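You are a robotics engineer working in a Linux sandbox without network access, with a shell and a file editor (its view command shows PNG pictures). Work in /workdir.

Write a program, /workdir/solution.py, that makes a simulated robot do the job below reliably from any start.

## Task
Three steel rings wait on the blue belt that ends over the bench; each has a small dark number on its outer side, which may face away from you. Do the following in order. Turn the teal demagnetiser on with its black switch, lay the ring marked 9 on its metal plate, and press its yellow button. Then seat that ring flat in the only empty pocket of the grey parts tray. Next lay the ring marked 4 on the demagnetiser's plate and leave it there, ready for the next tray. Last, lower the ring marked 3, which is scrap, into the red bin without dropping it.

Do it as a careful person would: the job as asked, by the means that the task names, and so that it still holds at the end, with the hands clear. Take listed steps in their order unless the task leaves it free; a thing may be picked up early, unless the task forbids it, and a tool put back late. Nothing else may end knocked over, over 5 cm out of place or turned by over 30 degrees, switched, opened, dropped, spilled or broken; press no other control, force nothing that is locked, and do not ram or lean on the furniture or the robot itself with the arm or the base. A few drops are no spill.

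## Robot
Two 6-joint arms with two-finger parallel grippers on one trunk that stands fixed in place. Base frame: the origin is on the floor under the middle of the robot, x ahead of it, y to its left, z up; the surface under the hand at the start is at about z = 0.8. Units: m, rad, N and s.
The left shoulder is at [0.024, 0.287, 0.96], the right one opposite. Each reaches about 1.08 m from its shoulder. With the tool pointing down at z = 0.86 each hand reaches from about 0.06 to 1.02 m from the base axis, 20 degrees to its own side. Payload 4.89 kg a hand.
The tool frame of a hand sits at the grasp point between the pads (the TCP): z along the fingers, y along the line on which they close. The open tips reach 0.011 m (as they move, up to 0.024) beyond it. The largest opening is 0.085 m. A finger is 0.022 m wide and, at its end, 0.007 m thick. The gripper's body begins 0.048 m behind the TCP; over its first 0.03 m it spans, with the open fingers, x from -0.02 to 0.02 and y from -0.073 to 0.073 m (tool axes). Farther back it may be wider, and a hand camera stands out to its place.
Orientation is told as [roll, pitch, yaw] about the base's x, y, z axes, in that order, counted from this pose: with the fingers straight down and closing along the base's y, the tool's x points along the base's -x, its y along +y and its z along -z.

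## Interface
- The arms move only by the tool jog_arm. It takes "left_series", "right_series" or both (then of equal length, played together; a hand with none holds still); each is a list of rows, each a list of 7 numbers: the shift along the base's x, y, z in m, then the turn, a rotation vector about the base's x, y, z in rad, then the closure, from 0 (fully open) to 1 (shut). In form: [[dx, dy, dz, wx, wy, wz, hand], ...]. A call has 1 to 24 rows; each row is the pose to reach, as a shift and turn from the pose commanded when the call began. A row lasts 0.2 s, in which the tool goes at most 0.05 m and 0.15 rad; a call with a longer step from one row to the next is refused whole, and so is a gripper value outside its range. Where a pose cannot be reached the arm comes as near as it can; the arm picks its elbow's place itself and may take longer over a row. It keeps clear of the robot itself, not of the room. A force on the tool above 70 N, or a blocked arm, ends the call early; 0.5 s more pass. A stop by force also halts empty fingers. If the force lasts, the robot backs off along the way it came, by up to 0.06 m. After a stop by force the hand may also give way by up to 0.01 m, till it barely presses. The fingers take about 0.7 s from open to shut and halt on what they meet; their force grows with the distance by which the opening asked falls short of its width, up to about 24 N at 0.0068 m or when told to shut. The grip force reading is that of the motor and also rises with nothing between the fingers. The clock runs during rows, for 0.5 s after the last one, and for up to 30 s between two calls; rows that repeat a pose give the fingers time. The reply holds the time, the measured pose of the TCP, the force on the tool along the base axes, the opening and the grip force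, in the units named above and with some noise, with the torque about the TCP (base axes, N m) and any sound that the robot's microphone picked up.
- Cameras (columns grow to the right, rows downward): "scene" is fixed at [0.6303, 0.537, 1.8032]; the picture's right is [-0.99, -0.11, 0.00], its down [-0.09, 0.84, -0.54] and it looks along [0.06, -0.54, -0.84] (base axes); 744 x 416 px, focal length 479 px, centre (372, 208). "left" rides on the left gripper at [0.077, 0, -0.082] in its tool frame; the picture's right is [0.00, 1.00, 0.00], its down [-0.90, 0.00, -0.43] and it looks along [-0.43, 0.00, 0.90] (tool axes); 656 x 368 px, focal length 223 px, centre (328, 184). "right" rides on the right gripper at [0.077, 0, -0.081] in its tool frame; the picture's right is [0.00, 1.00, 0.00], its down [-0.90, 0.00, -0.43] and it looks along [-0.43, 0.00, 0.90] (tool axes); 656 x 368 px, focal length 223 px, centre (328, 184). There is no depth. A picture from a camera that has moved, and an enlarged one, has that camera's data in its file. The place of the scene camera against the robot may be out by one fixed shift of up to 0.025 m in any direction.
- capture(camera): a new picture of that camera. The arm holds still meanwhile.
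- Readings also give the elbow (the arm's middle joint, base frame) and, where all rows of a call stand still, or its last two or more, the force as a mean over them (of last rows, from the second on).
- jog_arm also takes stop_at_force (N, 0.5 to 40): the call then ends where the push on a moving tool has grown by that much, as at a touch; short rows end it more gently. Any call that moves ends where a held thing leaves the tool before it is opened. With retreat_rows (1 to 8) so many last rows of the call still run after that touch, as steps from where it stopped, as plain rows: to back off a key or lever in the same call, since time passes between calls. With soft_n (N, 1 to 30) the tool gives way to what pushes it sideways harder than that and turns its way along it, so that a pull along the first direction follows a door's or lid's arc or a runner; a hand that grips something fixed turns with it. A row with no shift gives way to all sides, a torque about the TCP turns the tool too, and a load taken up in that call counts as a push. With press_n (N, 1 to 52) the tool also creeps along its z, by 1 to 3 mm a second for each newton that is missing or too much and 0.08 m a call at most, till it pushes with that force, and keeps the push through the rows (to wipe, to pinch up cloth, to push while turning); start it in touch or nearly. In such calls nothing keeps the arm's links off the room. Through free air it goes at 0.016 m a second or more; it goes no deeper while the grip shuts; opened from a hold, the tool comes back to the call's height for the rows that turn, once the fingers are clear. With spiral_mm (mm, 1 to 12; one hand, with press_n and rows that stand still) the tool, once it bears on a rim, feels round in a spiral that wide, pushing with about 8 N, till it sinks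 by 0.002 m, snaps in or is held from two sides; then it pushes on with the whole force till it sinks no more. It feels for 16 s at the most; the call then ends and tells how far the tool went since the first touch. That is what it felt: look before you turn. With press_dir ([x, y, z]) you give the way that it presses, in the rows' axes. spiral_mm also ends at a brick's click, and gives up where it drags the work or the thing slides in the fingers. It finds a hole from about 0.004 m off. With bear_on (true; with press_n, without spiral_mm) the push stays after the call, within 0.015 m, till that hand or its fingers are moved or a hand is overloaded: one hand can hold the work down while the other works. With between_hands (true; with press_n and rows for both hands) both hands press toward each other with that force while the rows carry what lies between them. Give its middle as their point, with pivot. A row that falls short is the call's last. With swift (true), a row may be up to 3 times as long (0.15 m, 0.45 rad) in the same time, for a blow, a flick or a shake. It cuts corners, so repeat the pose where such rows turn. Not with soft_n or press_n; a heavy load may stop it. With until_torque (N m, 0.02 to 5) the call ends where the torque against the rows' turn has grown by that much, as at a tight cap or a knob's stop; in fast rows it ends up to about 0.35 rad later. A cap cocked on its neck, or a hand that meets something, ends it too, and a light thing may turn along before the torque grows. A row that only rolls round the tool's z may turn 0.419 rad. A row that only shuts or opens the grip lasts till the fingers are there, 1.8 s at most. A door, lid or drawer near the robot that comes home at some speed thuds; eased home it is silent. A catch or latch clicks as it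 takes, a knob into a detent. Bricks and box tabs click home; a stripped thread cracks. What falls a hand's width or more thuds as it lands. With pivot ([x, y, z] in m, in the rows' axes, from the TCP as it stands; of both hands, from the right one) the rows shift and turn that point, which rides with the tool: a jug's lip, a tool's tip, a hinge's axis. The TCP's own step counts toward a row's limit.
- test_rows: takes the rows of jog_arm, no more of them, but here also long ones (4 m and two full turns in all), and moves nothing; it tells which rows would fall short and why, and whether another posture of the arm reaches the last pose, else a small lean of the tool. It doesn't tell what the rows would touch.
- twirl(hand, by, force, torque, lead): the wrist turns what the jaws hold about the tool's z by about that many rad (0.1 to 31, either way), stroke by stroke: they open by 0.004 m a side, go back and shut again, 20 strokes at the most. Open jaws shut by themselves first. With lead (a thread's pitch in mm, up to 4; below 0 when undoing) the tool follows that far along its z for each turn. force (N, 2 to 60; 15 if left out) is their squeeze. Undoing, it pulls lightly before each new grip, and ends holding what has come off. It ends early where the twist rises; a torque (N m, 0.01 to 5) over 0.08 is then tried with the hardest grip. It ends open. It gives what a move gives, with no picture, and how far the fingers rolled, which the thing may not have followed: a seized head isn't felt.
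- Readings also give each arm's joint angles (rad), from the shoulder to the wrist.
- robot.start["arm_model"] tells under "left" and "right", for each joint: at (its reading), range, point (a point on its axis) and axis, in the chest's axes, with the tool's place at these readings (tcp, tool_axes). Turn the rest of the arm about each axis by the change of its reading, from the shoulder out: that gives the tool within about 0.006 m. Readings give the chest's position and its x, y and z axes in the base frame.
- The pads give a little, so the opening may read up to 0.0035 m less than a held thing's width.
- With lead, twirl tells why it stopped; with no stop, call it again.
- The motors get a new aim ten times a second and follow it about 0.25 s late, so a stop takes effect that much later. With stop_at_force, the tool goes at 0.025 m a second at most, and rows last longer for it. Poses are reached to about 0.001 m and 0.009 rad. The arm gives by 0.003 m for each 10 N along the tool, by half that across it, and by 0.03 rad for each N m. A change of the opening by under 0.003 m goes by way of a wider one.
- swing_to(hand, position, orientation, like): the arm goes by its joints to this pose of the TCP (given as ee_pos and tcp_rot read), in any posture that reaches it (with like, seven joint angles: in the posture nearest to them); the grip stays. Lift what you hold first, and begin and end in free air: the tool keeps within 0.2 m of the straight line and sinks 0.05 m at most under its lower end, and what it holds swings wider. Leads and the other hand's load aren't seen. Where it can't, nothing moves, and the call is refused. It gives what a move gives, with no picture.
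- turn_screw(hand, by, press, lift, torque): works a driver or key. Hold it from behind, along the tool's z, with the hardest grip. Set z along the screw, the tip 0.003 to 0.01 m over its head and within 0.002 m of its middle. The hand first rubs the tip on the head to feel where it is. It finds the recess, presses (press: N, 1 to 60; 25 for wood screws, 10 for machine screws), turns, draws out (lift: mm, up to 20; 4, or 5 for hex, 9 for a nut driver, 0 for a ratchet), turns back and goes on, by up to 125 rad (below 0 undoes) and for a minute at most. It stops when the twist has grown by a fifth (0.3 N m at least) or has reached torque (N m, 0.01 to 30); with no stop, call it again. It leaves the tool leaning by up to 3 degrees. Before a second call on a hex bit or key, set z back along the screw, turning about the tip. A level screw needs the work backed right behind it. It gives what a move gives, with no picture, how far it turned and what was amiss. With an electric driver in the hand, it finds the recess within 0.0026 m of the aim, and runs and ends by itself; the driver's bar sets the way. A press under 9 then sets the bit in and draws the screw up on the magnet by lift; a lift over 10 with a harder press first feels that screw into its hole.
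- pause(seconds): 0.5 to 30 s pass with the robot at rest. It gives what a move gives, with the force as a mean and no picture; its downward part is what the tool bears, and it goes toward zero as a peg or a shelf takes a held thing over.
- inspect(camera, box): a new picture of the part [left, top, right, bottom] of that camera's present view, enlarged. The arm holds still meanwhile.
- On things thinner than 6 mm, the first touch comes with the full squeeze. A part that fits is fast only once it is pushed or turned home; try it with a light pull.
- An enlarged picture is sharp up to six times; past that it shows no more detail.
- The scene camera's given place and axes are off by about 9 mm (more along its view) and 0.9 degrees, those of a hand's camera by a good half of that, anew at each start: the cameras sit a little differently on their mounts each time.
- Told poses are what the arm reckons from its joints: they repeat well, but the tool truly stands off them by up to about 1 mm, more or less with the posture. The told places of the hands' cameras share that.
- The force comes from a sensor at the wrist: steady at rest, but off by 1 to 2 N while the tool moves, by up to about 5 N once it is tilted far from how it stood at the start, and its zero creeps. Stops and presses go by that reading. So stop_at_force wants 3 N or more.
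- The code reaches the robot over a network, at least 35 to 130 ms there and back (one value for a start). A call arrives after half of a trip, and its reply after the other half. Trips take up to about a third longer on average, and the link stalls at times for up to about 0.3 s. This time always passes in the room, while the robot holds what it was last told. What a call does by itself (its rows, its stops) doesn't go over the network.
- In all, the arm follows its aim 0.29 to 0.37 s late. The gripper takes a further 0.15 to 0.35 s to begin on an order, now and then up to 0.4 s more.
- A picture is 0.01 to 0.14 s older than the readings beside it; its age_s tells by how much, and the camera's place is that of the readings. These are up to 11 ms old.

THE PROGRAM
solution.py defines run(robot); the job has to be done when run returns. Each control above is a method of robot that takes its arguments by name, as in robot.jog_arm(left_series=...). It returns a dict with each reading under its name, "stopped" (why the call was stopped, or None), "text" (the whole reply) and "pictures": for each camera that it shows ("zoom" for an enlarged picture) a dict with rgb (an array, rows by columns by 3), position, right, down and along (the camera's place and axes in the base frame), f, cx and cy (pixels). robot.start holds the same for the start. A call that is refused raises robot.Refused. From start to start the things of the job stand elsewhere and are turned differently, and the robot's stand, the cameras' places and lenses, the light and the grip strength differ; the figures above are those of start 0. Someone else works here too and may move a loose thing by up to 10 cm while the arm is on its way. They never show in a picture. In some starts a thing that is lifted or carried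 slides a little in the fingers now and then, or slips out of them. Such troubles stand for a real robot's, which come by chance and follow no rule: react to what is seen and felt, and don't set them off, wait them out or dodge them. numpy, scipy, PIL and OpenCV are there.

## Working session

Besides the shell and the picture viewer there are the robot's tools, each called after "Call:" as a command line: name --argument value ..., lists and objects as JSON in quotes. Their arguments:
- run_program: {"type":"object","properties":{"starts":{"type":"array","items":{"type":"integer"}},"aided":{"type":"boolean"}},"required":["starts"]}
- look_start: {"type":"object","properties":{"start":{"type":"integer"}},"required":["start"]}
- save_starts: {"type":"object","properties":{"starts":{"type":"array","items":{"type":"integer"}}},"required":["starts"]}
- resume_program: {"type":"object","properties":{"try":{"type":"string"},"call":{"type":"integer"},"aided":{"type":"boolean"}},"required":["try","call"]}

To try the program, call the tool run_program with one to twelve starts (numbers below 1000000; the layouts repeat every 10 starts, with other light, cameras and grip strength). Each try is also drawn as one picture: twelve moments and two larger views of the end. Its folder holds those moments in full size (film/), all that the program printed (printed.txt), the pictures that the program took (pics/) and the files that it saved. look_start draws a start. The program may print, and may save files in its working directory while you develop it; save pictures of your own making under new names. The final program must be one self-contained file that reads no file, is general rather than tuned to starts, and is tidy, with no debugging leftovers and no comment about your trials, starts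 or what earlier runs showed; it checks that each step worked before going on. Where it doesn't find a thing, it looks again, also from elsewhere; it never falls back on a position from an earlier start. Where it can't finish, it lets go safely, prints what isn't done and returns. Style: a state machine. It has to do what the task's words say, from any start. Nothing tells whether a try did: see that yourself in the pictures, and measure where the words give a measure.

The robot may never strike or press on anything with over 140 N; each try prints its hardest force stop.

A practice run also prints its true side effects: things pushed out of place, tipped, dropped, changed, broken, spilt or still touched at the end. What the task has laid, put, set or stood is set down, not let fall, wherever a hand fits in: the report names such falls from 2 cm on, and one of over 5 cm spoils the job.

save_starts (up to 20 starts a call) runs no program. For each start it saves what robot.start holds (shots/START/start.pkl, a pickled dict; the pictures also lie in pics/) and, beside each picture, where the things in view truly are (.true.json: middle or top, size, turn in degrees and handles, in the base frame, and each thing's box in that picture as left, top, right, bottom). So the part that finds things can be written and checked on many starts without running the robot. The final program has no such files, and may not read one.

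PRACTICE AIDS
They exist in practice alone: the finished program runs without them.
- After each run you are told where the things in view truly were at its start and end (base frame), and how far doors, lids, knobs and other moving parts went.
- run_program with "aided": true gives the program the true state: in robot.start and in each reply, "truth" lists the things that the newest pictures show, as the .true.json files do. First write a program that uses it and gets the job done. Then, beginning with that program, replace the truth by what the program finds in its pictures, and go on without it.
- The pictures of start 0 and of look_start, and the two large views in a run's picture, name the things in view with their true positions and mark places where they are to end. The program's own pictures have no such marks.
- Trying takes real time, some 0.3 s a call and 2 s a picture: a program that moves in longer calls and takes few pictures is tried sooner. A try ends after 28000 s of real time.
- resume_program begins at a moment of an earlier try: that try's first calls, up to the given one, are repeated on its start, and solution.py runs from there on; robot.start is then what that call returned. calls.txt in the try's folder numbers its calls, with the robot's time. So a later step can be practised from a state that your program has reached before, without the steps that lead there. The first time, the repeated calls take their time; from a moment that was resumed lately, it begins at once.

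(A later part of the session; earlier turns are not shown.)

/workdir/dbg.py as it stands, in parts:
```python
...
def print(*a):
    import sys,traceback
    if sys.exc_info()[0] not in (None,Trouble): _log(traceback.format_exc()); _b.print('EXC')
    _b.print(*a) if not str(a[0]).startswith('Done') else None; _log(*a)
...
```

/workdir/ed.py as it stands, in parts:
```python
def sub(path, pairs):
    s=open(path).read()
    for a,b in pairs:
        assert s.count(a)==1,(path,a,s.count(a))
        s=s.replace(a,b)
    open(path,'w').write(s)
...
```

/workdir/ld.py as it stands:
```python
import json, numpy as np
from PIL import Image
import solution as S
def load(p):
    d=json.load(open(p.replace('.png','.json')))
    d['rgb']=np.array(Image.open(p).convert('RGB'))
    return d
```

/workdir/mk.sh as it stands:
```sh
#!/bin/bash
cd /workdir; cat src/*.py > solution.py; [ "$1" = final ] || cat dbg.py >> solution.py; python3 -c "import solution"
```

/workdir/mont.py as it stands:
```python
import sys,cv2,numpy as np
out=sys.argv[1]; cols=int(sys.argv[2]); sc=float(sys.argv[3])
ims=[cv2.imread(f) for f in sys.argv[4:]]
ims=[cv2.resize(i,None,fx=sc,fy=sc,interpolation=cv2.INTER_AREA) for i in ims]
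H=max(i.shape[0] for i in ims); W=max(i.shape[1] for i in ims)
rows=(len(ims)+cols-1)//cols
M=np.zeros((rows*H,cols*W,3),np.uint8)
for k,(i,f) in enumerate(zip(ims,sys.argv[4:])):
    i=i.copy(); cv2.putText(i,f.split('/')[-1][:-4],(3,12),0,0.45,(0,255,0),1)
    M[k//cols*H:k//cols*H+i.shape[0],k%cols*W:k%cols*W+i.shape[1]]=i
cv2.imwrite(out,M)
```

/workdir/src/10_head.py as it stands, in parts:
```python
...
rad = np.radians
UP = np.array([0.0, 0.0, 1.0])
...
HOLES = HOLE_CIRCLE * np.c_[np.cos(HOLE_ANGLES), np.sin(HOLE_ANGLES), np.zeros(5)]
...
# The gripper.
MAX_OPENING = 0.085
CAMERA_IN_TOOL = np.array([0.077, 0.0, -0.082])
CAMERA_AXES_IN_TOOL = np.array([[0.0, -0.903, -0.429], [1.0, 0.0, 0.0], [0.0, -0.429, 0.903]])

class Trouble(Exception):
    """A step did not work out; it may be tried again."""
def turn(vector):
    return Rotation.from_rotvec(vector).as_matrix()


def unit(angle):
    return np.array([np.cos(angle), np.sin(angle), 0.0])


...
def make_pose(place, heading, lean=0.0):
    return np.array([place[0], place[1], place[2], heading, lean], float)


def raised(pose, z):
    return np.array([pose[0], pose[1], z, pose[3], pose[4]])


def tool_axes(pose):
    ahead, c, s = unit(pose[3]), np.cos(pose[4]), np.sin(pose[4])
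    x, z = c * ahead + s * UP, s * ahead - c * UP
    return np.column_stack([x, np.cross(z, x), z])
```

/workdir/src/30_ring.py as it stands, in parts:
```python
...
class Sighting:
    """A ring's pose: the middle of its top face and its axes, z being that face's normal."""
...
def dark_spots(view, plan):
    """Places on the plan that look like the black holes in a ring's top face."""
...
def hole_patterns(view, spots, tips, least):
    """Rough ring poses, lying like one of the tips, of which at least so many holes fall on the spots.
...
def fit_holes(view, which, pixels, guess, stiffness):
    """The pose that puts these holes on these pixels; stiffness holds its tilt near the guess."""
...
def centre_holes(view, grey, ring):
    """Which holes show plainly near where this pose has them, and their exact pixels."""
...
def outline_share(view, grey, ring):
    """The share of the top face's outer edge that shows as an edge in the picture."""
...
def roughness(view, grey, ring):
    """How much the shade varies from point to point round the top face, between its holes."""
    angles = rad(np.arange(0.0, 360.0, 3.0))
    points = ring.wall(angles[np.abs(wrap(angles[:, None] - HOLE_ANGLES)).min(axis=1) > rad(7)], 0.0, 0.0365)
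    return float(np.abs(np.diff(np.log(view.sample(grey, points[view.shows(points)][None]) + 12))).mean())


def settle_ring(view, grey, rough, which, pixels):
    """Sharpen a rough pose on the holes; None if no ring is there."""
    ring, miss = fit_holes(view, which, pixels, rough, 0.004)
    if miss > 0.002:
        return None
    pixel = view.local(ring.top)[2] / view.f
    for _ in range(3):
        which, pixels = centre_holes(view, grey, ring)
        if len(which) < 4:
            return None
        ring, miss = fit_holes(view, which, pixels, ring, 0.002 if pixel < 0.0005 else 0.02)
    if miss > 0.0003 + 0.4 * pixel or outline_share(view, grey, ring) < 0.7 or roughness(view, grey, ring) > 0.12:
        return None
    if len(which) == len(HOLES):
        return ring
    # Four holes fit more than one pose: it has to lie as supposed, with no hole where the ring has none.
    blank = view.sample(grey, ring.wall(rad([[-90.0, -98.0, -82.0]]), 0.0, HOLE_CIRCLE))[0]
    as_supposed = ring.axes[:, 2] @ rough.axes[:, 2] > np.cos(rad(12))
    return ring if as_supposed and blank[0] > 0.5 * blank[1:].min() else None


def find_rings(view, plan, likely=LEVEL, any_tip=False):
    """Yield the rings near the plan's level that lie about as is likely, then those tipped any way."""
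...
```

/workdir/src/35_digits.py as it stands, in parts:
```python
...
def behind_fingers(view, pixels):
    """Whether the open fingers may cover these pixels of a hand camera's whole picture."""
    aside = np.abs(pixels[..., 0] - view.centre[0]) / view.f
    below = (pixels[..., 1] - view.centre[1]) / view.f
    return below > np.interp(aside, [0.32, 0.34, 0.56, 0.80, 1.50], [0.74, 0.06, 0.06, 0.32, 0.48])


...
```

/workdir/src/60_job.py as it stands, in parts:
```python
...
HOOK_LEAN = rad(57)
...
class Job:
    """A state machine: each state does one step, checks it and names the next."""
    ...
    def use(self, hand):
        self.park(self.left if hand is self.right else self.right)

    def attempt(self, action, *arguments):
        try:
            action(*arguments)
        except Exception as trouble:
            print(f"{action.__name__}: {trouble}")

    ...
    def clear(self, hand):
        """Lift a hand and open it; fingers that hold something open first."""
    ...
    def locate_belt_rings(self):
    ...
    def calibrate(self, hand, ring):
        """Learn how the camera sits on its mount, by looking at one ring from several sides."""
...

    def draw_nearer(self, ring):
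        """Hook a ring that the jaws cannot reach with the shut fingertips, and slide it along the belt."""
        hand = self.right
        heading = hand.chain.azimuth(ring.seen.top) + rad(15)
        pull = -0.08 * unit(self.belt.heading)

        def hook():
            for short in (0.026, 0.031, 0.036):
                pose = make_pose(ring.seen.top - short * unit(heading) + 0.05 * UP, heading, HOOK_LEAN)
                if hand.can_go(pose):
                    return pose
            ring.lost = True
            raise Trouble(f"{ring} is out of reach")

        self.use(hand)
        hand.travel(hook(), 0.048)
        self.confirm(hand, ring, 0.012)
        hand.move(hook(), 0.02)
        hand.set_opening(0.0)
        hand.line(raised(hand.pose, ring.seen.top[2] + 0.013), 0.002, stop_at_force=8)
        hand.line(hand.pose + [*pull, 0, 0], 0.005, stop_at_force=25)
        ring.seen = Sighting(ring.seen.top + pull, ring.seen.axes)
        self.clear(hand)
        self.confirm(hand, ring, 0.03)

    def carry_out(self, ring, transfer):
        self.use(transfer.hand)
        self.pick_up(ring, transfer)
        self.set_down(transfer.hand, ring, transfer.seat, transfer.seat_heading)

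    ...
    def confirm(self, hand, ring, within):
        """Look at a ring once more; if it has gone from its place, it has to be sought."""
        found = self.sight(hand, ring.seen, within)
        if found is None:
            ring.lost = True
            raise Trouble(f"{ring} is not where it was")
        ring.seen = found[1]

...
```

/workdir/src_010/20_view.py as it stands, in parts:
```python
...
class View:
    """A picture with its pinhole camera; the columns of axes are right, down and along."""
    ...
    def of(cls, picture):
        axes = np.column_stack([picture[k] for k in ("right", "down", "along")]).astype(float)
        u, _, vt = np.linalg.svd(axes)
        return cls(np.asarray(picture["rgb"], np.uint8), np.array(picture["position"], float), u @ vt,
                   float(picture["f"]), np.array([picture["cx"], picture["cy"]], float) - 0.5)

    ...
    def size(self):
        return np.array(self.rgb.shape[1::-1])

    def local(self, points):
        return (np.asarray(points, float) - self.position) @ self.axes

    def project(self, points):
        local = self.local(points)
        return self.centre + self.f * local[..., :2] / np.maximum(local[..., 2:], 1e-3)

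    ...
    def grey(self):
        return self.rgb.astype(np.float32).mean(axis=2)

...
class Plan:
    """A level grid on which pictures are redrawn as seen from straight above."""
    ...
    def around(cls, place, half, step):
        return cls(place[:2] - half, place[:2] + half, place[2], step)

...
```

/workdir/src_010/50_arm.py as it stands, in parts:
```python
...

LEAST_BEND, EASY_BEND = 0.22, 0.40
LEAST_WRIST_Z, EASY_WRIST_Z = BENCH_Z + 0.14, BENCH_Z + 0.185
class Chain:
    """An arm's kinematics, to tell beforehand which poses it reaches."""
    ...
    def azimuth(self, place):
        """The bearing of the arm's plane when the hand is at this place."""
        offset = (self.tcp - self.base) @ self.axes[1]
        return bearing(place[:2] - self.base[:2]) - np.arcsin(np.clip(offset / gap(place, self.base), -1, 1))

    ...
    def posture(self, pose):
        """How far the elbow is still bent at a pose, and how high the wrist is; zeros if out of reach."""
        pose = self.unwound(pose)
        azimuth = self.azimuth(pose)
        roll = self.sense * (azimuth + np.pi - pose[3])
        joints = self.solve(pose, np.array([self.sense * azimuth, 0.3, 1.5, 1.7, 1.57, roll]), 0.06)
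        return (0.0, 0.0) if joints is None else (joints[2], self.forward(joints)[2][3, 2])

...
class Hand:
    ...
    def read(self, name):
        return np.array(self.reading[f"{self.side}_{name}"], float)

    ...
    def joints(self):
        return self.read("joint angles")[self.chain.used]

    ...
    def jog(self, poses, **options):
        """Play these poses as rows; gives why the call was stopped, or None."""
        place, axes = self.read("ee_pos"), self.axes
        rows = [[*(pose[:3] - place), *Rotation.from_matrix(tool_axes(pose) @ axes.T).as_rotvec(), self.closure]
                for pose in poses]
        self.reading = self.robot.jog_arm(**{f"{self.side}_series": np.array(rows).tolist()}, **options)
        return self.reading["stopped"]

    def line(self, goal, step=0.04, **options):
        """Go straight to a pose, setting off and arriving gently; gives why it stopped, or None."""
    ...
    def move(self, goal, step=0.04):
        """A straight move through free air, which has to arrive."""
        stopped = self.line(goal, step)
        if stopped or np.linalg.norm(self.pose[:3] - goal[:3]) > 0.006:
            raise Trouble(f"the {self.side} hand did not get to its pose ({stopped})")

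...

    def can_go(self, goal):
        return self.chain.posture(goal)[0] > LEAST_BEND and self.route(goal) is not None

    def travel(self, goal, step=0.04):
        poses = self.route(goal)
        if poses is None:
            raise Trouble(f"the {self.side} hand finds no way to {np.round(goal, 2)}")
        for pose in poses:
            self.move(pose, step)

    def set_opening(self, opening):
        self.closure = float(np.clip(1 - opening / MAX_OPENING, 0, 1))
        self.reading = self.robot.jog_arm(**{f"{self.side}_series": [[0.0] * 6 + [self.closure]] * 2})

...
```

```bash
cd /workdir && for s in 1030 31; do echo == $s; grep -B6 -A5 "not where it was" runs/014_start$s/trace.txt | cut -c1-200; done; grep -l "None at" runs/014_*/trace.txt; grep -c "None at" runs/014_*/trace.txt
```

```text
== 1030
   . sight (0.7440 -0.2167 0.9051 y111 t0.0) 
   . read_from_here [0.7177 -0.2626 0.9755 | 240 0.1] [([92, 46, 50], 15), ([39, 42, 38], 13), ([0, 0, 0], 0)] 
   . sight (0.7444 -0.2172 0.9049 y111 t0.1) 
   . read_from_here [0.9011 -0.2386 0.9746 | 260 0.1] [([92, 46, 50], 15), ([36, 96, 39], 30), ([0, 0, 0], 0)] 
   . plan the plate right pick 25 lean 45 drop 75 cpu 2.1
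   . sight None at [ 1.078 -0.204  0.906] 
lay_first_ring: ring 9 is not where it was
   . sight (1.1389 -0.2002 0.9055 y83 t0.1) 
   . search (1.1389 -0.2002 0.9055 y83 t0.1) cpu 3.2
   . plan the plate None cpu 1.4
   . sight (1.1404 -0.2019 0.9037 y82 t0.2) 
   . set_opening r t=138 (0.0,) -> 0.0000 grip 31.6 F[-2.   0.5  2.1] 
== 31
   . sight (0.8714 -0.2888 0.9063 y-146 t0.1) 
   . read_from_here [0.7477 -0.2185 0.9753 | 150 0.2] [([90, 49, 50], 32), ([0, 0, 0], 0), ([48, 41, 93], 37)] 
   . plan the plate right pick 85 lean 20 drop 85 
   . sight (0.8716 -0.2893 0.9059 y-146 t0.3) 
   . jog r t=102 [0.8716 -0.2895 0.9280 | 85 20.1] F[ 0.2 -0.3 -0.4] M[0.05 0.02 0.  ] op 0.0851 {'stop_at_force': 5}   
   . sight None at [ 0.872 -0.289  0.906] 
lay_first_ring: ring 9 is not where it was
   . sight (0.9616 -0.3068 0.9068 y-146 t0.1) 
   . search (0.9616 -0.3068 0.9068 y-146 t0.1) cpu 3.8
   . plan the plate right pick 70 lean 20 drop 70 
   . sight (0.9620 -0.3076 0.9060 y-146 t0.3) 
   . jog r t=122 [0.9622 -0.3073 0.9280 | 70 19.8] F[ 0.1  0.3 -0.5] M[-0.01 -0.01  0.  ] op 0.0851 {'stop_at_force': 5}   
runs/014_start1030/trace.txt
runs/014_start31/trace.txt
runs/014_start7486/trace.txt
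runs/014_start93058/trace.txt
runs/014_start1030/trace.txt:1
runs/014_start104569/trace.txt:0
runs/014_start2741/trace.txt:0
runs/014_start31/trace.txt:1
runs/014_start35172/trace.txt:0
runs/014_start47/trace.txt:0
runs/014_start48613/trace.txt:0
runs/014_start590324/trace.txt:0
runs/014_start66055/trace.txt:0
runs/014_start7486/trace.txt:3
runs/014_start812347/trace.txt:0
runs/014_start93058/trace.txt:1
```

```bash
cd /workdir && grep -A16 "plan the plate None" runs/014_start1030/trace.txt | cut -c1-170; grep -B3 -A3 "None at" runs/014_start93058/trace.txt | cut -c1-170; echo; for d in runs/0*_start*; do grep -H -B1 -A2 "not where it was" $d/trace.txt 2>/dev/null | grep -E "None at|search" | cut -c1-120; done; grep -n "inspect" runs/014_start7486/calls.txt | sed -n 24,36p | cut -c1-150; ls runs/014_start7486/pics/*zoom.png | sed -n 24,36p | tr '\n' ' '
```

```text
   . plan the plate None cpu 1.4
   . sight (1.1404 -0.2019 0.9037 y82 t0.2) 
   . set_opening r t=138 (0.0,) -> 0.0000 grip 31.6 F[-2.   0.5  2.1] 
   . jog r t=141 [1.1162 -0.2106 0.9349 | 19 57.2] F[-2.1  0.1  2.4] M[ 0.06  0.22 -0.06] op 0.0000 {'stop_at_force': 8}   
   . jog r t=144 [1.1161 -0.2106 0.9167 | 19 57.2] F[-2.1  0.6  3. ] M[ 0.    0.29 -0.13] op 0.0000 {'stop_at_force': 8}   
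   . jog r t=148 [1.0365 -0.2105 0.9193 | 19 57.4] F[2.7 0.7 6.1] M[ 0.05  0.15 -0.15] op 0.0000 {'stop_at_force': 25}   
   . jog r t=149 [1.0362 -0.2105 0.9727 | 19 57.2] F[-2.2  0.8  1.8] M[ 0.02  0.14 -0.15] op 0.0000    
   . set_opening r t=151 (0.085,) -> 0.0848 grip 0.0 F[-2.6  1.   1.8] 
   . sight (1.0657 -0.2023 0.9044 y82 t0.1) 
   . plan the plate right pick 25 lean 40 drop 45 cpu 2.7
   . sight (1.0658 -0.2022 0.9044 y82 t0.3) 
   . jog r t=161 [1.0659 -0.2027 0.9262 | 25 40.1] F[-1.6  0.3  2. ] M[ 0.01  0.09 -0.05] op 0.0848 {'stop_at_force': 5}   
   . sight (1.0658 -0.2023 0.9042 y82 t0.6) 
   . jog r t=164 [1.0656 -0.2011 0.8987 | 25 40.2] F[-2.1  0.1  2. ] M[ 0.03  0.03 -0.07] op 0.0848 {'stop_at_force': 5}   
   . sight (1.0659 -0.2022 0.9040 y82 t0.8) 
   . set_opening r t=166 (0.0,) -> 0.0795 grip 39.7 F[-0.5  1.2  1.7] 
   . jog r t=169 [1.0657 -0.2016 0.9746 | 25 39.9] F[-1.3  0.5 -2.7] M[ 0.01  0.04 -0.08] op 0.0795    
   . locate_belt_rings [ 0.52  -0.311  0.88 ] ['(0.6090 -0.3110 0.9057 y-20 t0.3)', '(0.7245 -0.3005 0.9058 y9 t0.2)', '(0.9578 -0.3337 0.9056 y-5 t0.2)'] 
   . locate_bin [ 0.351  -0.2251  0.8   ] 217.5 
   . sight (0.6080 -0.3098 0.9053 y-20 t0.3) 
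   . sight None at [ 0.724 -0.3    0.906] 
   . sight (0.7247 -0.2997 0.9054 y9 t0.3) 
   . search (0.7247 -0.2997 0.9054 y9 t0.3) cpu 3.3
   . read_from_here [0.7136 -0.3002 1.1052 | 180 -0.3] [([91, 45, 48], 12), ([0, 0, 0], 19), ([0, 0, 0], 0)] cpu 3.4

runs/009_start0/trace.txt-   . sight None at [ 1.135 -0.392  0.867] 
runs/009_start0/trace.txt-   . search (1.1261 -0.3916 0.8651 y-90 t0.6) 
runs/009_start0/trace.txt-   . sight None at [ 1.126 -0.392  0.865] 
runs/009_start0/trace.txt-   . search (1.1368 -0.3917 0.8659 y-90 t1.3) cpu 1.0
runs/009_start0/trace.txt-   . sight None at [ 1.137 -0.392  0.866] 
runs/009_start0/trace.txt-   . search (1.1263 -0.3917 0.8649 y-90 t0.5) cpu 1.1
runs/009_start0/trace.txt-   . sight None at [ 1.126 -0.392  0.865] 
runs/009_start0/trace.txt-   . search (1.0881 -0.3915 0.8591 y-90 t0.5) cpu 1.3
runs/009_start0/trace.txt-   . sight None at [ 1.088 -0.392  0.859] 
runs/009_start18/trace.txt-   . sight None at [ 0.724 -0.3    0.906] 
runs/009_start18/trace.txt-   . search (0.7481 -0.3144 0.9065 y7 t0.1) cpu 1.3
runs/009_start7/trace.txt-   . sight None at [ 0.891 -0.31   0.906] 
runs/009_start7/trace.txt-   . search (0.8671 -0.3179 0.9059 y-159 t0.1) 
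runs/010_start0/trace.txt-   . sight None at [ 0.744 -0.216  0.906] 
runs/010_start0/trace.txt-   . search (0.7456 -0.2155 0.9063 y111 t0.1) cpu 1.6
runs/010_start0/trace.txt-   . sight None at [ 0.744 -0.216  0.906] 
runs/010_start0/trace.txt-   . search (0.7457 -0.2155 0.9059 y111 t0.1) cpu 1.8
runs/010_start0/trace.txt-   . sight None at [ 0.744 -0.216  0.906] 
runs/010_start0/trace.txt-   . search (0.7457 -0.2156 0.9060 y111 t0.1) cpu 1.6
runs/010_start0/trace.txt-   . sight None at [ 0.744 -0.216  0.906] 
runs/010_start0/trace.txt-   . search (0.7458 -0.2155 0.9062 y111 t0.1) cpu 1.8
runs/010_start24/trace.txt-   . sight None at [ 0.771 -0.31   0.906] 
runs/010_start24/trace.txt-   . search (0.7274 -0.2974 0.9062 y-97 t0.4) cpu 2.0
runs/010_start26/trace.txt-   . sight None at [0.821 0.15  0.876] 
runs/010_start26/trace.txt-   . search (0.8363 0.2001 0.8773 y1 t0.2) cpu 1.5
runs/011_start6/trace.txt-   . sight None at [0.578 0.112 0.846] 
runs/011_start6/trace.txt-   . search (0.5780 0.1115 0.8470 y1 t27.0) 
runs/011_start6/trace.txt-   . sight None at [0.578 0.112 0.848] 
runs/011_start6/trace.txt-   . search (0.5778 0.1116 0.8471 y1 t27.2) 
runs/011_start6/trace.txt-   . sight None at [0.578 0.112 0.847] 
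runs/011_start6/trace.txt-   . search (0.5779 0.1118 0.8475 y1 t27.6) 
runs/011_start6/trace.txt-   . sight None at [0.578 0.112 0.848] 
runs/011_start7/trace.txt-   . sight None at [ 0.568 -0.332  0.905] 
runs/012_start0/trace.txt-   . sight None at [ 1.081 -0.205  0.905] 
runs/012_start0/trace.txt-   . search (1.1019 -0.2030 0.9063 y83 t0.1) cpu 1.6
runs/012_start14/trace.txt-   . sight None at [ 1.049 -0.311  0.906] 
runs/012_start14/trace.txt-   . search (1.0666 -0.3099 0.9061 y54 t0.0) cpu 1.1
runs/012_start2/trace.txt-   . sight None at [ 1.105 -0.283  0.906] 
runs/012_start2/trace.txt-   . search (1.1200 -0.2822 0.9060 y178 t0.1) cpu 1.4
runs/012_start6/trace.txt-   . sight None at [0.565 0.109 0.836] 
runs/012_start6/trace.txt-   . search (0.5660 0.1093 0.8380 y0 t8.7) 
runs/012_start7/trace.txt-   . sight None at [ 0.756 -0.095  0.916] cpu 2.4
runs/012_start7/trace.txt-   . search (0.7553 -0.0955 0.9144 y118 t14.0) cpu 1.1
runs/012_start7/trace.txt-   . sight None at [ 0.756 -0.095  0.915] cpu 1.6
runs/012_start7/trace.txt-   . search (0.7553 -0.0958 0.9145 y118 t14.0) cpu 1.2
runs/012_start7/trace.txt-   . sight None at [ 0.755 -0.096  0.915] cpu 3.6
runs/012_start7/trace.txt-   . search (0.7552 -0.0955 0.9146 y118 t13.9) cpu 1.1
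runs/012_start7/trace.txt-   . sight None at [ 0.757 -0.095  0.916] cpu 1.7
runs/012_start7/trace.txt-   . search (0.7551 -0.0956 0.9148 y118 t14.0) cpu 1.2
runs/012_start7/trace.txt-   . sight None at [ 0.756 -0.095  0.916] cpu 2.0
runs/012_start7/trace.txt-   . search (0.7554 -0.0957 0.9146 y118 t14.0) cpu 1.2
runs/012_start7/trace.txt-   . sight None at [ 0.756 -0.095  0.916] cpu 1.7
runs/012_start7/trace.txt-   . search (0.7553 -0.0957 0.9146 y118 t14.0) cpu 1.0
runs/012_start7/trace.txt-   . sight None at [ 0.755 -0.096  0.915] cpu 3.9
runs/013_start12/trace.txt-   . sight None at [ 1.026 -0.282  0.905] 
runs/014_start1030/trace.txt-   . sight None at [ 1.078 -0.204  0.906] 
runs/014_start1030/trace.txt-   . search (1.1389 -0.2002 0.9055 y83 t0.1) cpu 3.2
runs/014_start31/trace.txt-   . sight None at [ 0.872 -0.289  0.906] 
runs/014_start31/trace.txt-   . search (0.9616 -0.3068 0.9068 y-146 t0.1) cpu 3.8
81:81 123.3 s inspect
84:84 131.8 s inspect
86:86 134.5 s inspect
89:89 139.3 s inspect
92:92 142.6 s inspect
95:95 145.7 s inspect
98:98 151.0 s inspect
102:102 158.2 s inspect
103:103 158.5 s inspect
104:104 159.0 s inspect
115:115 185.0 s inspect
116:116 188.6 s inspect
121:121 199.3 s inspect
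runs/014_start7486/pics/098_zoom.png runs/014_start7486/pics/102_zoom.png runs/014_start7486/pics/105_zoom.png runs/014_start7486/pics/108_zoom.png runs/014_start7486/pics/112_zoom.png runs/014_start7486/pics/115_zoom.png runs/014_start7486/pics/119_zoom.png runs/014_start7486/pics/123_zoom.png runs/014_start7486/pics/124_zoom.png runs/014_start7486/pics/125_zoom.png runs/014_start7486/pics/139_zoom.png runs/014_start7486/pics/140_zoom.png runs/014_start7486/pics/146_zoom.png 
```

```bash
cd /workdir && python3 - <<'E'
import numpy as np, solution as S, pickle,glob
np.set_printoptions(precision=3,suppress=True)
st=pickle.load(open(sorted(glob.glob('shots/*/start.pkl'))[0],'rb'))
ch=S.Chain(st['arm_model']['right'],np.array(st['chest position']))
print(ch.points,ch.axes,ch.tcp,ch.low,ch.high,sep='\n')
for y in (-0.2,-0.283):
 for lean in (45,50,57,62,66,70):
  for bend in (0.22,0.1,0.06):
   out=[]
   for dh in (0,15,25):
    L=S.rad(lean); best=None
    for x in np.arange(1.08,1.2,0.001):
        c=np.array([x,y,0.906]); hd=ch.azimuth(c)+S.rad(dh)
        p=S.make_pose(c,hd,L); p[:3]-=S.tool_axes(p)@[-0.011,0,0.024]
        b,w=ch.posture(p)
        if b>bend: best=(round(x,3),round(w,3))
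    out.append(best)
   print(y,lean,bend,[tuple(map(float,o)) for o in out])
E
```

```text
[[ 0.06  -0.42   0.96 ]
 [ 0.029 -0.286  0.96 ]
 [ 0.083 -0.407  1.384]
 [ 0.465 -0.319  1.39 ]
 [ 0.436 -0.195  1.39 ]
 [ 0.534 -0.172  1.29 ]]
[[ 0.     0.     1.   ]
 [-0.227  0.974  0.   ]
 [-0.227  0.974  0.   ]
 [ 0.227 -0.974  0.   ]
 [-0.974 -0.227 -0.001]
 [ 0.001  0.001 -1.   ]]
[ 0.534 -0.172  1.148]
[-2.967 -1.658  0.035 -1.152 -2.967 -3.054]
[2.967 1.955 2.862 4.765 2.967 3.054]Traceback (most recent call last):
  File "<stdin>", line 18, in <module>
TypeError: 'NoneType' object is not iterable
```

```bash
cd /workdir && grep -n "inspect" runs/014_start93058/calls.txt | sed -n 14,22p | cut -c1-100;  ls runs/014_start93058/pics/*zoom.png | sed -n 14,22p | tr '\n' ' '; grep -c "sight" runs/014_start93058/trace.txt; grep -n "sight\|locate\|read_sw" runs/014_start93058/trace.txt | head -22 | cut -c1-100
```

```text
52:52 81.4 s inspect
60:60 92.5 s inspect
61:61 92.7 s inspect
64:64 95.2 s inspect
65:65 98.6 s inspect
67:67 101.3 s inspect
68:68 101.5 s inspect
71:71 108.0 s inspect
74:74 111.3 s inspect
runs/014_start93058/pics/064_zoom.png runs/014_start93058/pics/074_zoom.png runs/014_start93058/pics/075_zoom.png runs/014_start93058/pics/078_zoom.png runs/014_start93058/pics/079_zoom.png runs/014_start93058/pics/082_zoom.png runs/014_start93058/pics/083_zoom.png runs/014_start93058/pics/087_zoom.png runs/014_start93058/pics/090_zoom.png 42
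1:   . locate_tray [0.5605 0.056  0.805 ] 0.3 
2:   . sight (0.6523 0.1483 0.8364 y-22 t0.6) 
3:   . sight (0.6513 0.1485 0.8358 y-22 t0.6) 
4:   . sight (0.6504 0.1504 0.8360 y-22 t0.6) 
5:   . sight (0.6524 0.1517 0.8359 y-22 t0.4) 
6:   . sight (0.6504 0.1509 0.8362 y-22 t0.3) 
8:   . locate_tray [0.56   0.0572 0.805 ] 0.2 
9:   . locate_demagnetiser [array([0.8215, 0.1   , 0.85  ]), array([0.7677, 0.2175, 0.847 ]), array(
10:   . read_switch [0.8227 0.2295 0.847 ] 1 
19:   . read_switch [0.8227 0.2298 0.847 ] -60 
21:   . locate_belt_rings [ 0.535 -0.309  0.88 ] ['(0.6146 -0.3090 0.8965 y-20 t0.2)', '(0.7302 -0.2
22:   . sight (0.6043 -0.3049 0.8966 y-20 t0.2) 
23:   . sight (0.6042 -0.3048 0.8964 y-20 t0.4) 
24:   . sight (0.6130 -0.3053 0.8965 y-20 t0.5) 
25:   . sight (0.6131 -0.3142 0.8962 y-20 t0.3) 
26:   . sight (0.6172 -0.3125 0.8982 y-20 t0.3) 
28:   . locate_belt_rings [ 0.52  -0.311  0.88 ] ['(0.6090 -0.3110 0.9057 y-20 t0.3)', '(0.7245 -0.3
29:   . locate_bin [ 0.351  -0.2251  0.8   ] 217.5 
30:   . sight (0.6080 -0.3098 0.9053 y-20 t0.3) 
31:   . sight None at [ 0.724 -0.3    0.906] 
32:   . sight (0.7247 -0.2997 0.9054 y9 t0.3) 
35:   . sight (0.7240 -0.3001 0.9048 y9 t0.2) 
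```

```bash
cd /workdir && cat > reach.py <<'E'
import numpy as np, solution as S, pickle,glob
np.set_printoptions(precision=3,suppress=True)
st=pickle.load(open(sorted(glob.glob('shots/*/start.pkl'))[0],'rb'))
ch=S.Chain(st['arm_model']['right'],np.array(st['chest position']))
for y in (-0.2,-0.283):
 for lean in (50,57,62,66):
  for bend in (0.22,0.10):
   out=[]
   for dh in (-15,0,15,25):
    L=S.rad(lean); best=(0,0)
    for x in np.arange(1.08,1.2,0.002):
        c=np.array([x,y,0.906]); hd=ch.azimuth(c)+S.rad(dh)
        p=S.make_pose(c,hd,L); p[:3]-=S.tool_axes(p)@[-0.011,0,0.024]
        b,w=ch.posture(p)
        if b>bend: best=(round(x,3),round(w,3))
    out.append(best)
   print(y,lean,bend,[tuple(map(float,o)) for o in out])
E
python3 reach.py
```

```text
-0.2 50 0.22 [(1.102, 1.011), (0.0, 0.0), (1.118, 1.011), (1.112, 1.014)]
-0.2 50 0.1 [(1.106, 1.011), (0.0, 0.0), (1.122, 1.011), (1.116, 1.014)]
-0.2 57 0.22 [(1.112, 0.978), (0.0, 0.0), (1.13, 0.978), (1.124, 0.98)]
-0.2 57 0.1 [(1.116, 0.978), (0.0, 0.0), (1.134, 0.978), (1.128, 0.98)]
-0.2 62 0.22 [(1.116, 0.953), (0.0, 0.0), (1.136, 0.953), (1.128, 0.956)]
-0.2 62 0.1 [(1.12, 0.953), (0.0, 0.0), (1.14, 0.953), (1.132, 0.956)]
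-0.2 66 0.22 [(0.0, 0.0), (0.0, 0.0), (0.0, 0.0), (1.13, 0.936)]
-0.2 66 0.1 [(0.0, 0.0), (0.0, 0.0), (0.0, 0.0), (1.132, 0.936)]
-0.283 50 0.22 [(1.116, 1.011), (0.0, 0.0), (1.132, 1.011), (1.126, 1.014)]
-0.283 50 0.1 [(1.12, 1.011), (0.0, 0.0), (1.136, 1.011), (1.13, 1.014)]
-0.283 57 0.22 [(1.126, 0.978), (0.0, 0.0), (1.144, 0.978), (1.136, 0.98)]
-0.283 57 0.1 [(1.13, 0.978), (0.0, 0.0), (1.148, 0.978), (1.142, 0.98)]
-0.283 62 0.22 [(1.13, 0.953), (0.0, 0.0), (1.148, 0.953), (1.142, 0.956)]
-0.283 62 0.1 [(1.134, 0.953), (0.0, 0.0), (1.152, 0.953), (1.146, 0.956)]
-0.283 66 0.22 [(0.0, 0.0), (0.0, 0.0), (0.0, 0.0), (1.142, 0.936)]
-0.283 66 0.1 [(0.0, 0.0), (0.0, 0.0), (0.0, 0.0), (1.146, 0.936)]
```

```bash
cd /workdir && python3 mont.py v/a.png 2 0.9 runs/014_start7486/pics/119_zoom.png runs/014_start7486/pics/123_zoom.png runs/014_start93058/pics/074_zoom.png runs/014_start93058/pics/075_zoom.png
```

```text
(no output)
```

View /workdir/v/a.png

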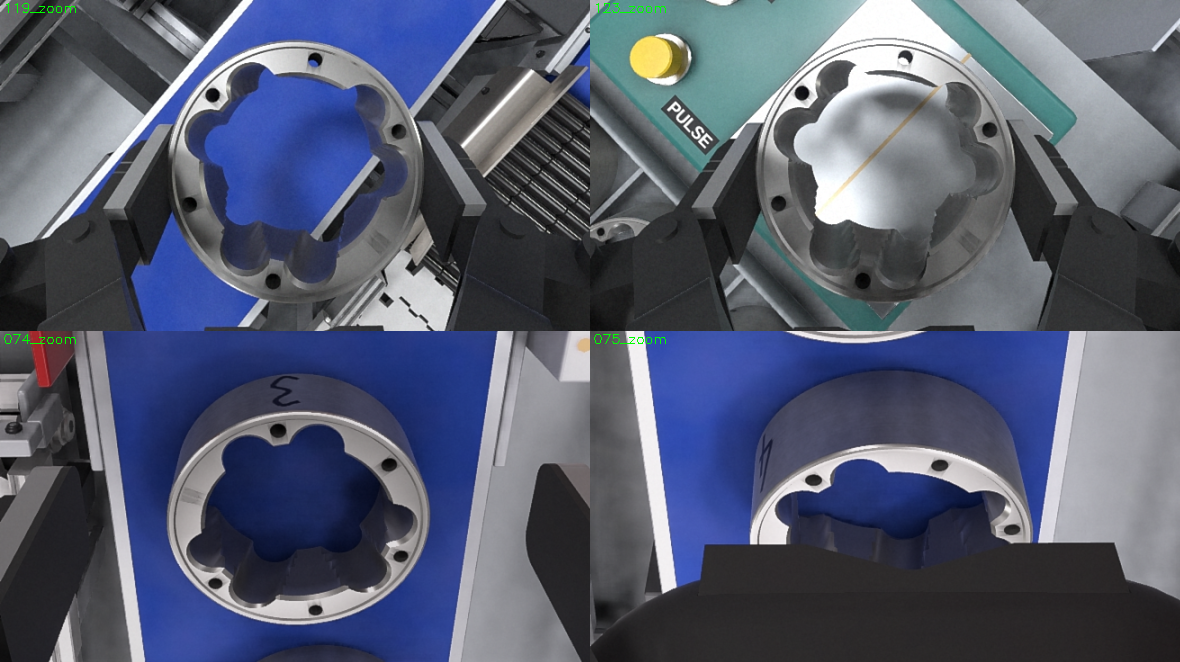

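```bash
cd /workdir && ./mk.sh final && cat > an18.py <<'E'
import numpy as np, solution as S, itertools
from ld import load
np.set_printoptions(precision=4,suppress=True)
v=S.View.of(load('runs/014_start7486/pics/123_zoom.png')); g=v.grey()
c=np.array([0.822,0.152,0.921])
plan=S.Plan.around(c,0.065,0.0007)
spots=S.dark_spots(v,plan); print(len(spots), v.project(spots).round().tolist())
for rough,which,px in itertools.islice(S.hole_patterns(v,spots,[S.LEVEL],4),5):
    ring,miss=S.fit_holes(v,which,px,rough,0.004); print('cand',which,px.round().tolist(),miss,ring.top,np.degrees(ring.tilt))
    pixel=v.local(ring.top)[2]/v.f
    for _ in range(3):
        w,p=S.centre_holes(v,g,ring)
        if len(w)<4: print(' few',w);break
        ring,miss=S.fit_holes(v,w,p,ring,0.002); print('  ',w,p.round(1).tolist(),miss,0.0003+0.4*pixel,np.degrees(ring.tilt))
    print(S.outline_share(v,g,ring),S.roughness(v,g,ring))
v=S.View.of(load('runs/014_start93058/pics/075_zoom.png'))
print((np.array([[130,238],[580,236],[330,262]])-v.centre)/v.f)
E
python3 an18.py
```

```text
16 [[235.0, 103.0], [442.0, 143.0], [210.0, 225.0], [302.0, 312.0], [352.0, 62.0], [146.0, 333.0], [506.0, 341.0], [151.0, 163.0], [501.0, 155.0], [358.0, 86.0], [181.0, 159.0], [314.0, 80.0], [473.0, 153.0], [118.0, 136.0], [57.0, 201.0], [149.0, 256.0]]
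cand [0 1 2 3 4] [[442.0, 143.0], [352.0, 62.0], [235.0, 103.0], [210.0, 225.0], [302.0, 312.0]] 0.00040075686614690116 [0.8231 0.154  0.927 ] 1.2916034135626522
   [0, 1, 2, 3, 4] [[443.5, 143.8], [351.1, 61.0], [234.9, 102.8], [209.3, 225.6], [302.8, 311.6]] 0.00040590408571660087 0.0004101210366830874 1.2348411080792427
   [0, 1, 2, 3, 4] [[443.5, 143.8], [351.2, 60.9], [234.8, 102.7], [209.2, 225.6], [302.7, 311.6]] 0.000410938055564089 0.0004101210366830874 1.2917751196942828
   [0, 1, 2, 3, 4] [[443.5, 143.8], [351.2, 60.9], [234.8, 102.7], [209.2, 225.6], [302.8, 311.6]] 0.00041566055760179925 0.0004101210366830874 1.3040830031658197
0.9722222222222222 0.057083722203969955
cand [0 1 2 4] [[235.0, 103.0], [210.0, 225.0], [302.0, 312.0], [442.0, 143.0]] 0.00013080763020565023 [0.8226 0.1542 0.9266] 1.7336031819773468
   [0, 1, 2, 4] [[235.1, 103.0], [209.2, 225.6], [302.7, 311.6], [443.5, 143.8]] 1.3642421259260035e-05 0.00041052546994578917 1.0846926474541145
   [0, 1, 2, 4] [[235.0, 102.9], [209.2, 225.6], [302.8, 311.6], [443.5, 143.8]] 2.3073309880118104e-05 0.00041052546994578917 1.0768592791523823
   [0, 1, 2, 4] [[235.0, 102.9], [209.2, 225.6], [302.8, 311.6], [443.5, 143.8]] 2.321382072610357e-05 0.00041052546994578917 1.072505123959535
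0.9861111111111112 0.055590350180864334
cand [0 1 3 4] [[210.0, 225.0], [302.0, 312.0], [442.0, 143.0], [352.0, 62.0]] 0.0003551988152499955 [0.8234 0.154  0.9267] 1.944283714083999
   [0, 1, 3, 4] [[209.3, 225.6], [302.7, 311.6], [443.5, 143.8], [351.2, 61.0]] 0.0003553419243163445 0.0004104697798721905 1.0348663163750114
   [0, 1, 3, 4] [[209.2, 225.7], [302.7, 311.6], [443.5, 143.8], [351.2, 60.8]] 0.0003742860808336531 0.0004104697798721905 1.1050257506180745
   [0, 1, 3, 4] [[209.3, 225.6], [302.7, 311.6], [443.5, 143.8], [351.2, 60.7]] 0.0003833275047830093 0.0004104697798721905 1.1089141440017494
0.9722222222222222 0.05391552671790123
cand [0 1 2 3] [[352.0, 62.0], [235.0, 103.0], [210.0, 225.0], [302.0, 312.0]] 0.00021622930817461166 [0.823  0.1538 0.9289] 4.084497194470248
   [0, 1, 2, 3] [[351.3, 60.7], [234.8, 102.7], [209.2, 225.7], [302.7, 311.6]] 0.00022270690649541926 0.0004079726083404411 3.2132330711218335
   [0, 1, 2, 3] [[351.3, 60.6], [234.8, 102.7], [209.2, 225.7], [302.8, 311.6]] 0.00021994447044118188 0.0004079726083404411 3.157692159608067
   [0, 1, 2, 3] [[351.3, 60.6], [234.8, 102.7], [209.2, 225.6], [302.8, 311.6]] 0.00021782262733721871 0.0004079726083404411 3.146246608012238
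0.875 0.07631552964448929
cand [1 2 3 4] [[442.0, 143.0], [352.0, 62.0], [235.0, 103.0], [210.0, 225.0]] 0.00030417608640091146 [0.8232 0.1538 0.9264] 5.1406169639141295
   [1, 2, 3, 4] [[443.5, 143.8], [351.3, 60.9], [234.8, 102.7], [209.3, 225.7]] 0.00038665637052145594 0.0004108131831611547 3.596500264724626
   [1, 2, 3, 4] [[443.5, 143.8], [351.3, 60.7], [234.8, 102.7], [209.2, 225.6]] 0.00041072721913191124 0.0004108131831611547 3.5558018784655148
   [1, 2, 3, 4] [[443.5, 143.8], [351.3, 60.7], [234.7, 102.6], [209.2, 225.6]] 0.0004068384422534757 0.0004108131831611547 3.5531064474866905
0.9444444444444444 0.08450175076723099
[[-0.135   0.6032]
 [ 0.3259  0.6012]
 [ 0.0698  0.6278]]
```

```bash
cd /workdir && cat > an19.py <<'E'
import numpy as np, solution as S, cv2,glob
from ld import load
ims=[]
for s in (93058,7486,1030,31,47,66055):
    f=sorted(glob.glob(f'runs/014_start{s}/pics/*_right.png'))[-1]
    v=S.View.of(load(f)); c,r=np.meshgrid(np.arange(v.size[0]),np.arange(v.size[1]))
    m=S.behind_fingers(v,np.stack([c,r],-1)).astype(np.uint8)
    im=(255*(v.rgb/255.)**0.6).astype(np.uint8); e=m-cv2.erode(m,np.ones((3,3),np.uint8)); im[e>0]=(255,0,0)
    y=int(v.centre[1]+0.56*v.f); im[y,250:410]=(0,255,0)
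    ims.append(im[150:])
cv2.imwrite('v/a.png',np.vstack([np.hstack(ims[i:i+2]) for i in (0,2,4)])[...,::-1])
E
python3 an19.py
```

```text
(no output)
```

View /workdir/v/a.png

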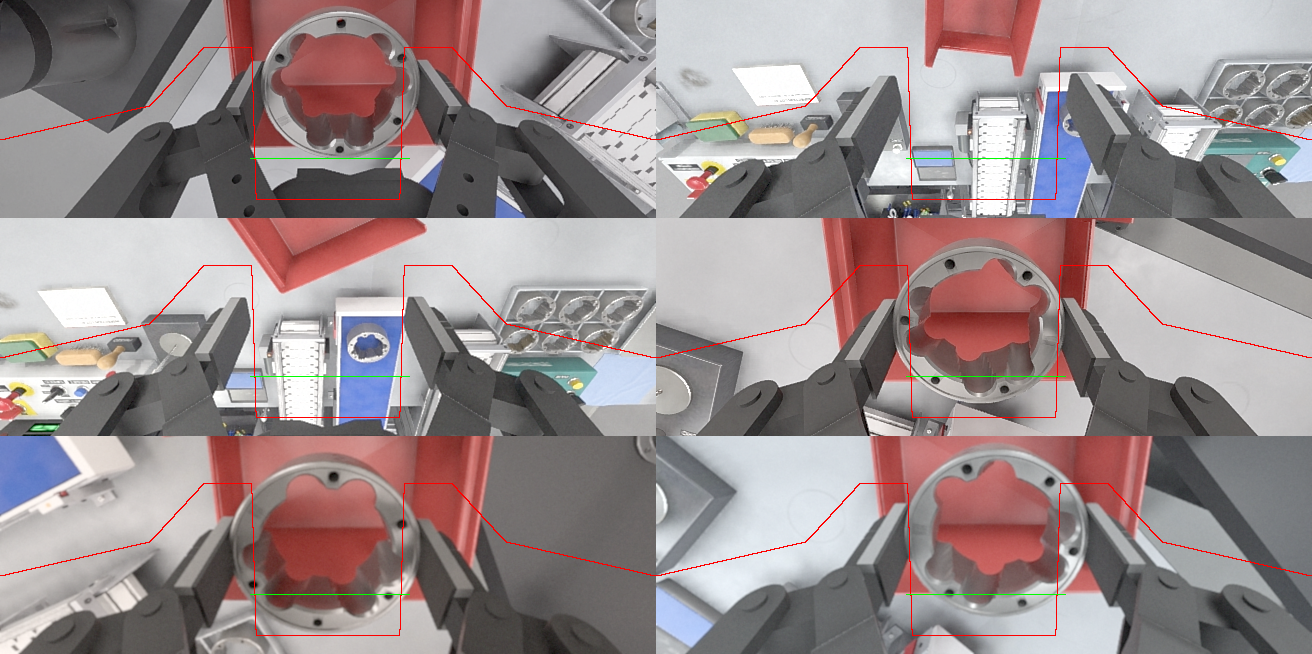

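```bash
cd /workdir && grep -h "calibrate" runs/014_start93058/trace.txt; cat > an20.py <<'E'
import numpy as np, glob,re, solution as S
np.set_printoptions(precision=4,suppress=True,linewidth=150)
M=[]
for f in glob.glob('runs/01[0-4]_*/trace.txt'):
    for l in open(f):
        if 'calibrate [' in l: M.append(tuple(float(x) for x in re.findall(r'-?\d+\.\d*',l)[:6]))
M=np.array(sorted(set(M))); print(len(M),M.std(0),np.abs(M).max(0))
l=[l for l in open('runs/014_start93058/trace.txt') if 'calibrate [' in l][1]
m=np.array([float(x) for x in re.findall(r'-?\d+\.\d*',l)[:6]])
A=S.CAMERA_AXES_IN_TOOL
pos=S.CAMERA_IN_TOOL+A@m[:3]/1000; ax=A@S.turn(np.radians(m[3:]))
for a,b in ((-0.135,0.6032),(0.326,0.6012),(0.07,0.628)):
    r=ax@[a,b,1]; print(pos+r*(-0.048-pos[2])/r[2])
rng=np.random.default_rng(0)
ang=np.radians(np.arange(0,360,1.))
for lean in (0,13,20,30,40,45,50,55,60):
    L=np.radians(lean); T=S.tool_axes(np.array([0,0,0,0,L]))
    P=(np.c_[0.0341*np.cos(ang),0.0341*np.sin(ang),0*ang]+[0,0,0.005])@T
    arcs=[]
    for k in range(2000):
        c=S.CAMERA_IN_TOOL+A@(M[:,:3].std(0)*rng.normal(size=3))/1000
        t=(-0.048-c[2])/(P[:,2]-c[2]); Q=c+(P-c)*t[:,None]
        arcs.append(np.sum(Q[:,0]<0.0185+0.001))
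    print(lean,np.percentile(arcs,[50,75,90,97,99]))
E
python3 an20.py
```

```text
   . calibrate [1.5 0.5 3.7] [ 0.48 -0.    0.09] 
   . calibrate [-6.   5.7 -7. ] [-0.06 -0.04  0.21] 
87 [3.1058 3.1806 6.2222 0.2652 0.2449 0.1378] [ 8.2   7.8  14.4   0.76  0.81  0.42]
[ 0.0101 -0.0152 -0.048 ]
[ 0.0102  0.0155 -0.048 ]
[ 0.0074 -0.0015 -0.048 ]
0 [0. 0. 0. 0. 0.]
13 [ 0.  0. 19. 51. 63.]
20 [ 0. 29. 53. 67. 75.]
30 [25. 51. 65. 77. 83.]
40 [45. 61. 73. 81. 87.]
45 [47. 61. 71. 81. 87.]
50 [51. 63. 71. 81. 87.]
55 [49. 61. 69. 77. 83.]
60 [45. 57. 67. 75. 79.]
```

```bash
cd /workdir && sed -i 's/arcs.append(np.sum(Q\[:,0\]<0.0185+0.001))/arcs.append(np.sum(Q[:,0]<np.where(np.abs(Q[:,1])<0.016,0.0105,0.005)))/' an20.py && python3 an20.py | tail -9
```

```text
0 [0. 0. 0. 0. 0.]
13 [0. 0. 0. 0. 0.]
20 [0. 0. 0. 0. 0.]
30 [0. 0. 0. 0. 0.]
40 [ 0.  0.  0.  0. 23.]
45 [ 0.    0.    0.    0.09 29.  ]
50 [ 0.    0.    0.   11.06 31.  ]
55 [ 0.    0.    0.    0.   23.02]
60 [0.   0.   0.   0.   5.02]
```

```bash
cd /workdir && cp -r src src_014 && python3 - <<'E'
from ed import sub, between
sub('src/35_digits.py',[("[0.74, 0.06, 0.06, 0.32, 0.48]","[0.56, 0.06, 0.06, 0.32, 0.48]"),
 ('"""Whether the open fingers may cover these pixels','"""Whether the open gripper may cover these pixels')])
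sub('src/30_ring.py',[("""    pixel = view.local(ring.top)[2] / view.f
    for _ in range(3):
        which, pixels = centre_holes(view, grey, ring)
        if len(which) < 4:
            return None
        ring, miss = fit_holes(view, which, pixels, ring, 0.002 if pixel < 0.0005 else 0.02)
    if miss > 0.0003 + 0.4 * pixel or outline_share(view, grey, ring) < 0.7 or roughness(view, grey, ring) > 0.12:
        return None
""","""    pixel = view.local(ring.top)[2] / view.f
    stiffness, allowed = 0.002 if pixel < 0.0005 else 0.02, 0.0003 + 0.4 * pixel
    for _ in range(3):
        which, pixels = centre_holes(view, grey, ring)
        if len(which) < 4:
            return None
        ring, miss = fit_holes(view, which, pixels, ring, stiffness)
    if len(which) == len(HOLES) and allowed < miss < allowed + 0.0008:
        # Light from below may shine through one hole and shift its dark part.
        fits = [fit_holes(view, np.delete(which, k), np.delete(pixels, k, 0), ring, stiffness) for k in which]
        ring, miss = min(fits, key=lambda fit: fit[1])
        allowed /= 2
    if miss > allowed or outline_share(view, grey, ring) < 0.7 or roughness(view, grey, ring) > 0.12:
        return None
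""")])
sub('src/10_head.py',[("MAX_OPENING = 0.085\n","MAX_OPENING = 0.085\nSHUT_TIP_IN_TOOL = np.array([-0.011, 0.0, 0.024])\n")])
sub('src/50_arm.py',[("""    def can_go(self, goal):
        return self.chain.posture(goal)[0] > LEAST_BEND and""","""    def can_go(self, goal, least_bend=LEAST_BEND):
        return self.chain.posture(goal)[0] > least_bend and"""),
("LEAST_BEND, EASY_BEND = 0.22, 0.40","STRETCHED_BEND, LEAST_BEND, EASY_BEND = 0.12, 0.22, 0.40")])
s=open('src/60_job.py').read()
a=s.index("    def draw_nearer(self, ring):"); b=s.index("    def carry_out(self")
s=s[:a]+'''    def draw_nearer(self, ring):
        """Slide a ring that the jaws cannot reach along the belt, with the shut fingertips in or on it."""
        hand, back = self.right, -unit(self.belt.heading)
        heading = hand.chain.azimuth(ring.seen.top) + rad(15)

        def hook():
            for short in (0.012, 0.017, 0.022, 0.028, 0.033, 0.036, 0.038):
                pose = make_pose(ring.seen.top + short * back + 0.025 * UP, heading, HOOK_LEAN)
                pose[:3] -= tool_axes(pose) @ SHUT_TIP_IN_TOOL
                if hand.can_go(pose, STRETCHED_BEND):
                    return pose
            ring.lost = True
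            raise Trouble(f"{ring} is out of reach")

        self.use(hand)
        hand.travel(hook(), 0.048)
        self.confirm(hand, ring, 0.012)
        hand.move(hook(), 0.02)
        hand.set_opening(0.0)
        hand.line(raised(hand.pose, hand.pose[2] - 0.034), 0.002, stop_at_force=5)
        pulls = np.r_[np.zeros(4), np.linspace(0.004, 0.08, 20)]
        hand.jog([hand.pose + [*(pull * back), 0, 0] for pull in pulls], press_n=10, press_dir=[0, 0, -1])
        ring.seen = Sighting(ring.seen.top + pulls[-1] * back, ring.seen.axes)
        self.clear(hand)
        self.confirm(hand, ring, 0.03)

'''+s[b:]
open('src/60_job.py','w').write(s)
E
./mk.sh final && python3 - <<'E'
import numpy as np, solution as S
from ld import load
v=S.View.of(load('/workdir/runs/014_start7486/pics/123_zoom.png'))
print([(r.top.round(4),np.degrees(r.tilt)) for r in S.find_rings(v,S.Plan.around(np.array([0.822,0.152,0.921]),0.065,0.0007))])
E
cat > hook_test.py <<'E'

def run(robot):
    job=Job(robot); h=job.right
    job.use(h); job.locate_belt_rings(); job.calibrate(h,job.rings[0].seen); job.locate_belt_rings()
    ring=job.rings[-1]
    can=h.can_go
    tip=lambda pose: pose[:3]+tool_axes(pose)@SHUT_TIP_IN_TOOL
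    def push_out(to):
        hd=h.chain.azimuth(ring.seen.top)+rad(15)
        p=make_pose(ring.seen.top-0.034*unit(0)+0.025*UP,hd,HOOK_LEAN); p[:3]-=tool_axes(p)@SHUT_TIP_IN_TOOL
        h.travel(p); h.set_opening(0.0); h.line(raised(h.pose,h.pose[2]-0.034),0.002,stop_at_force=5)
        d=to-ring.seen.top[0]
        while not can(h.pose+[d,0,0.025,0,0],0.10): d-=0.001
        h.jog([h.pose+[s,0,0,0,0] for s in np.r_[np.zeros(4),np.linspace(d/20,d,20)]],press_n=10,press_dir=[0,0,-1])
        print('bend',h.joints[2].round(3),'model',h.chain.posture(h.pose)[0].round(3),'tip',tip(h.pose).round(3))
        ring.seen=Sighting(ring.seen.top+d*unit(0),ring.seen.axes)
        h.line(h.pose+[-0.002,0,0.02,0,0],0.01); job.clear(h); job.confirm(h,ring,0.04)
    for to in (1.2,1.165,1.15,1.135):
        job.attempt(push_out,to); job.clear(h)
        before=ring.seen.top.copy()
        job.attempt(job.draw_nearer,ring); job.clear(h)
        print(before.round(3),'->',ring.seen.top.round(3),np.degrees(ring.seen.tilt).round(1),ring.lost)
        if ring.lost: break
E
./mk.sh && cat hook_test.py >> solution.py && python3 -c "import solution"
```

```text
[(array([0.8229, 0.154 , 0.9271]), np.float64(1.1253778631424305))]
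```

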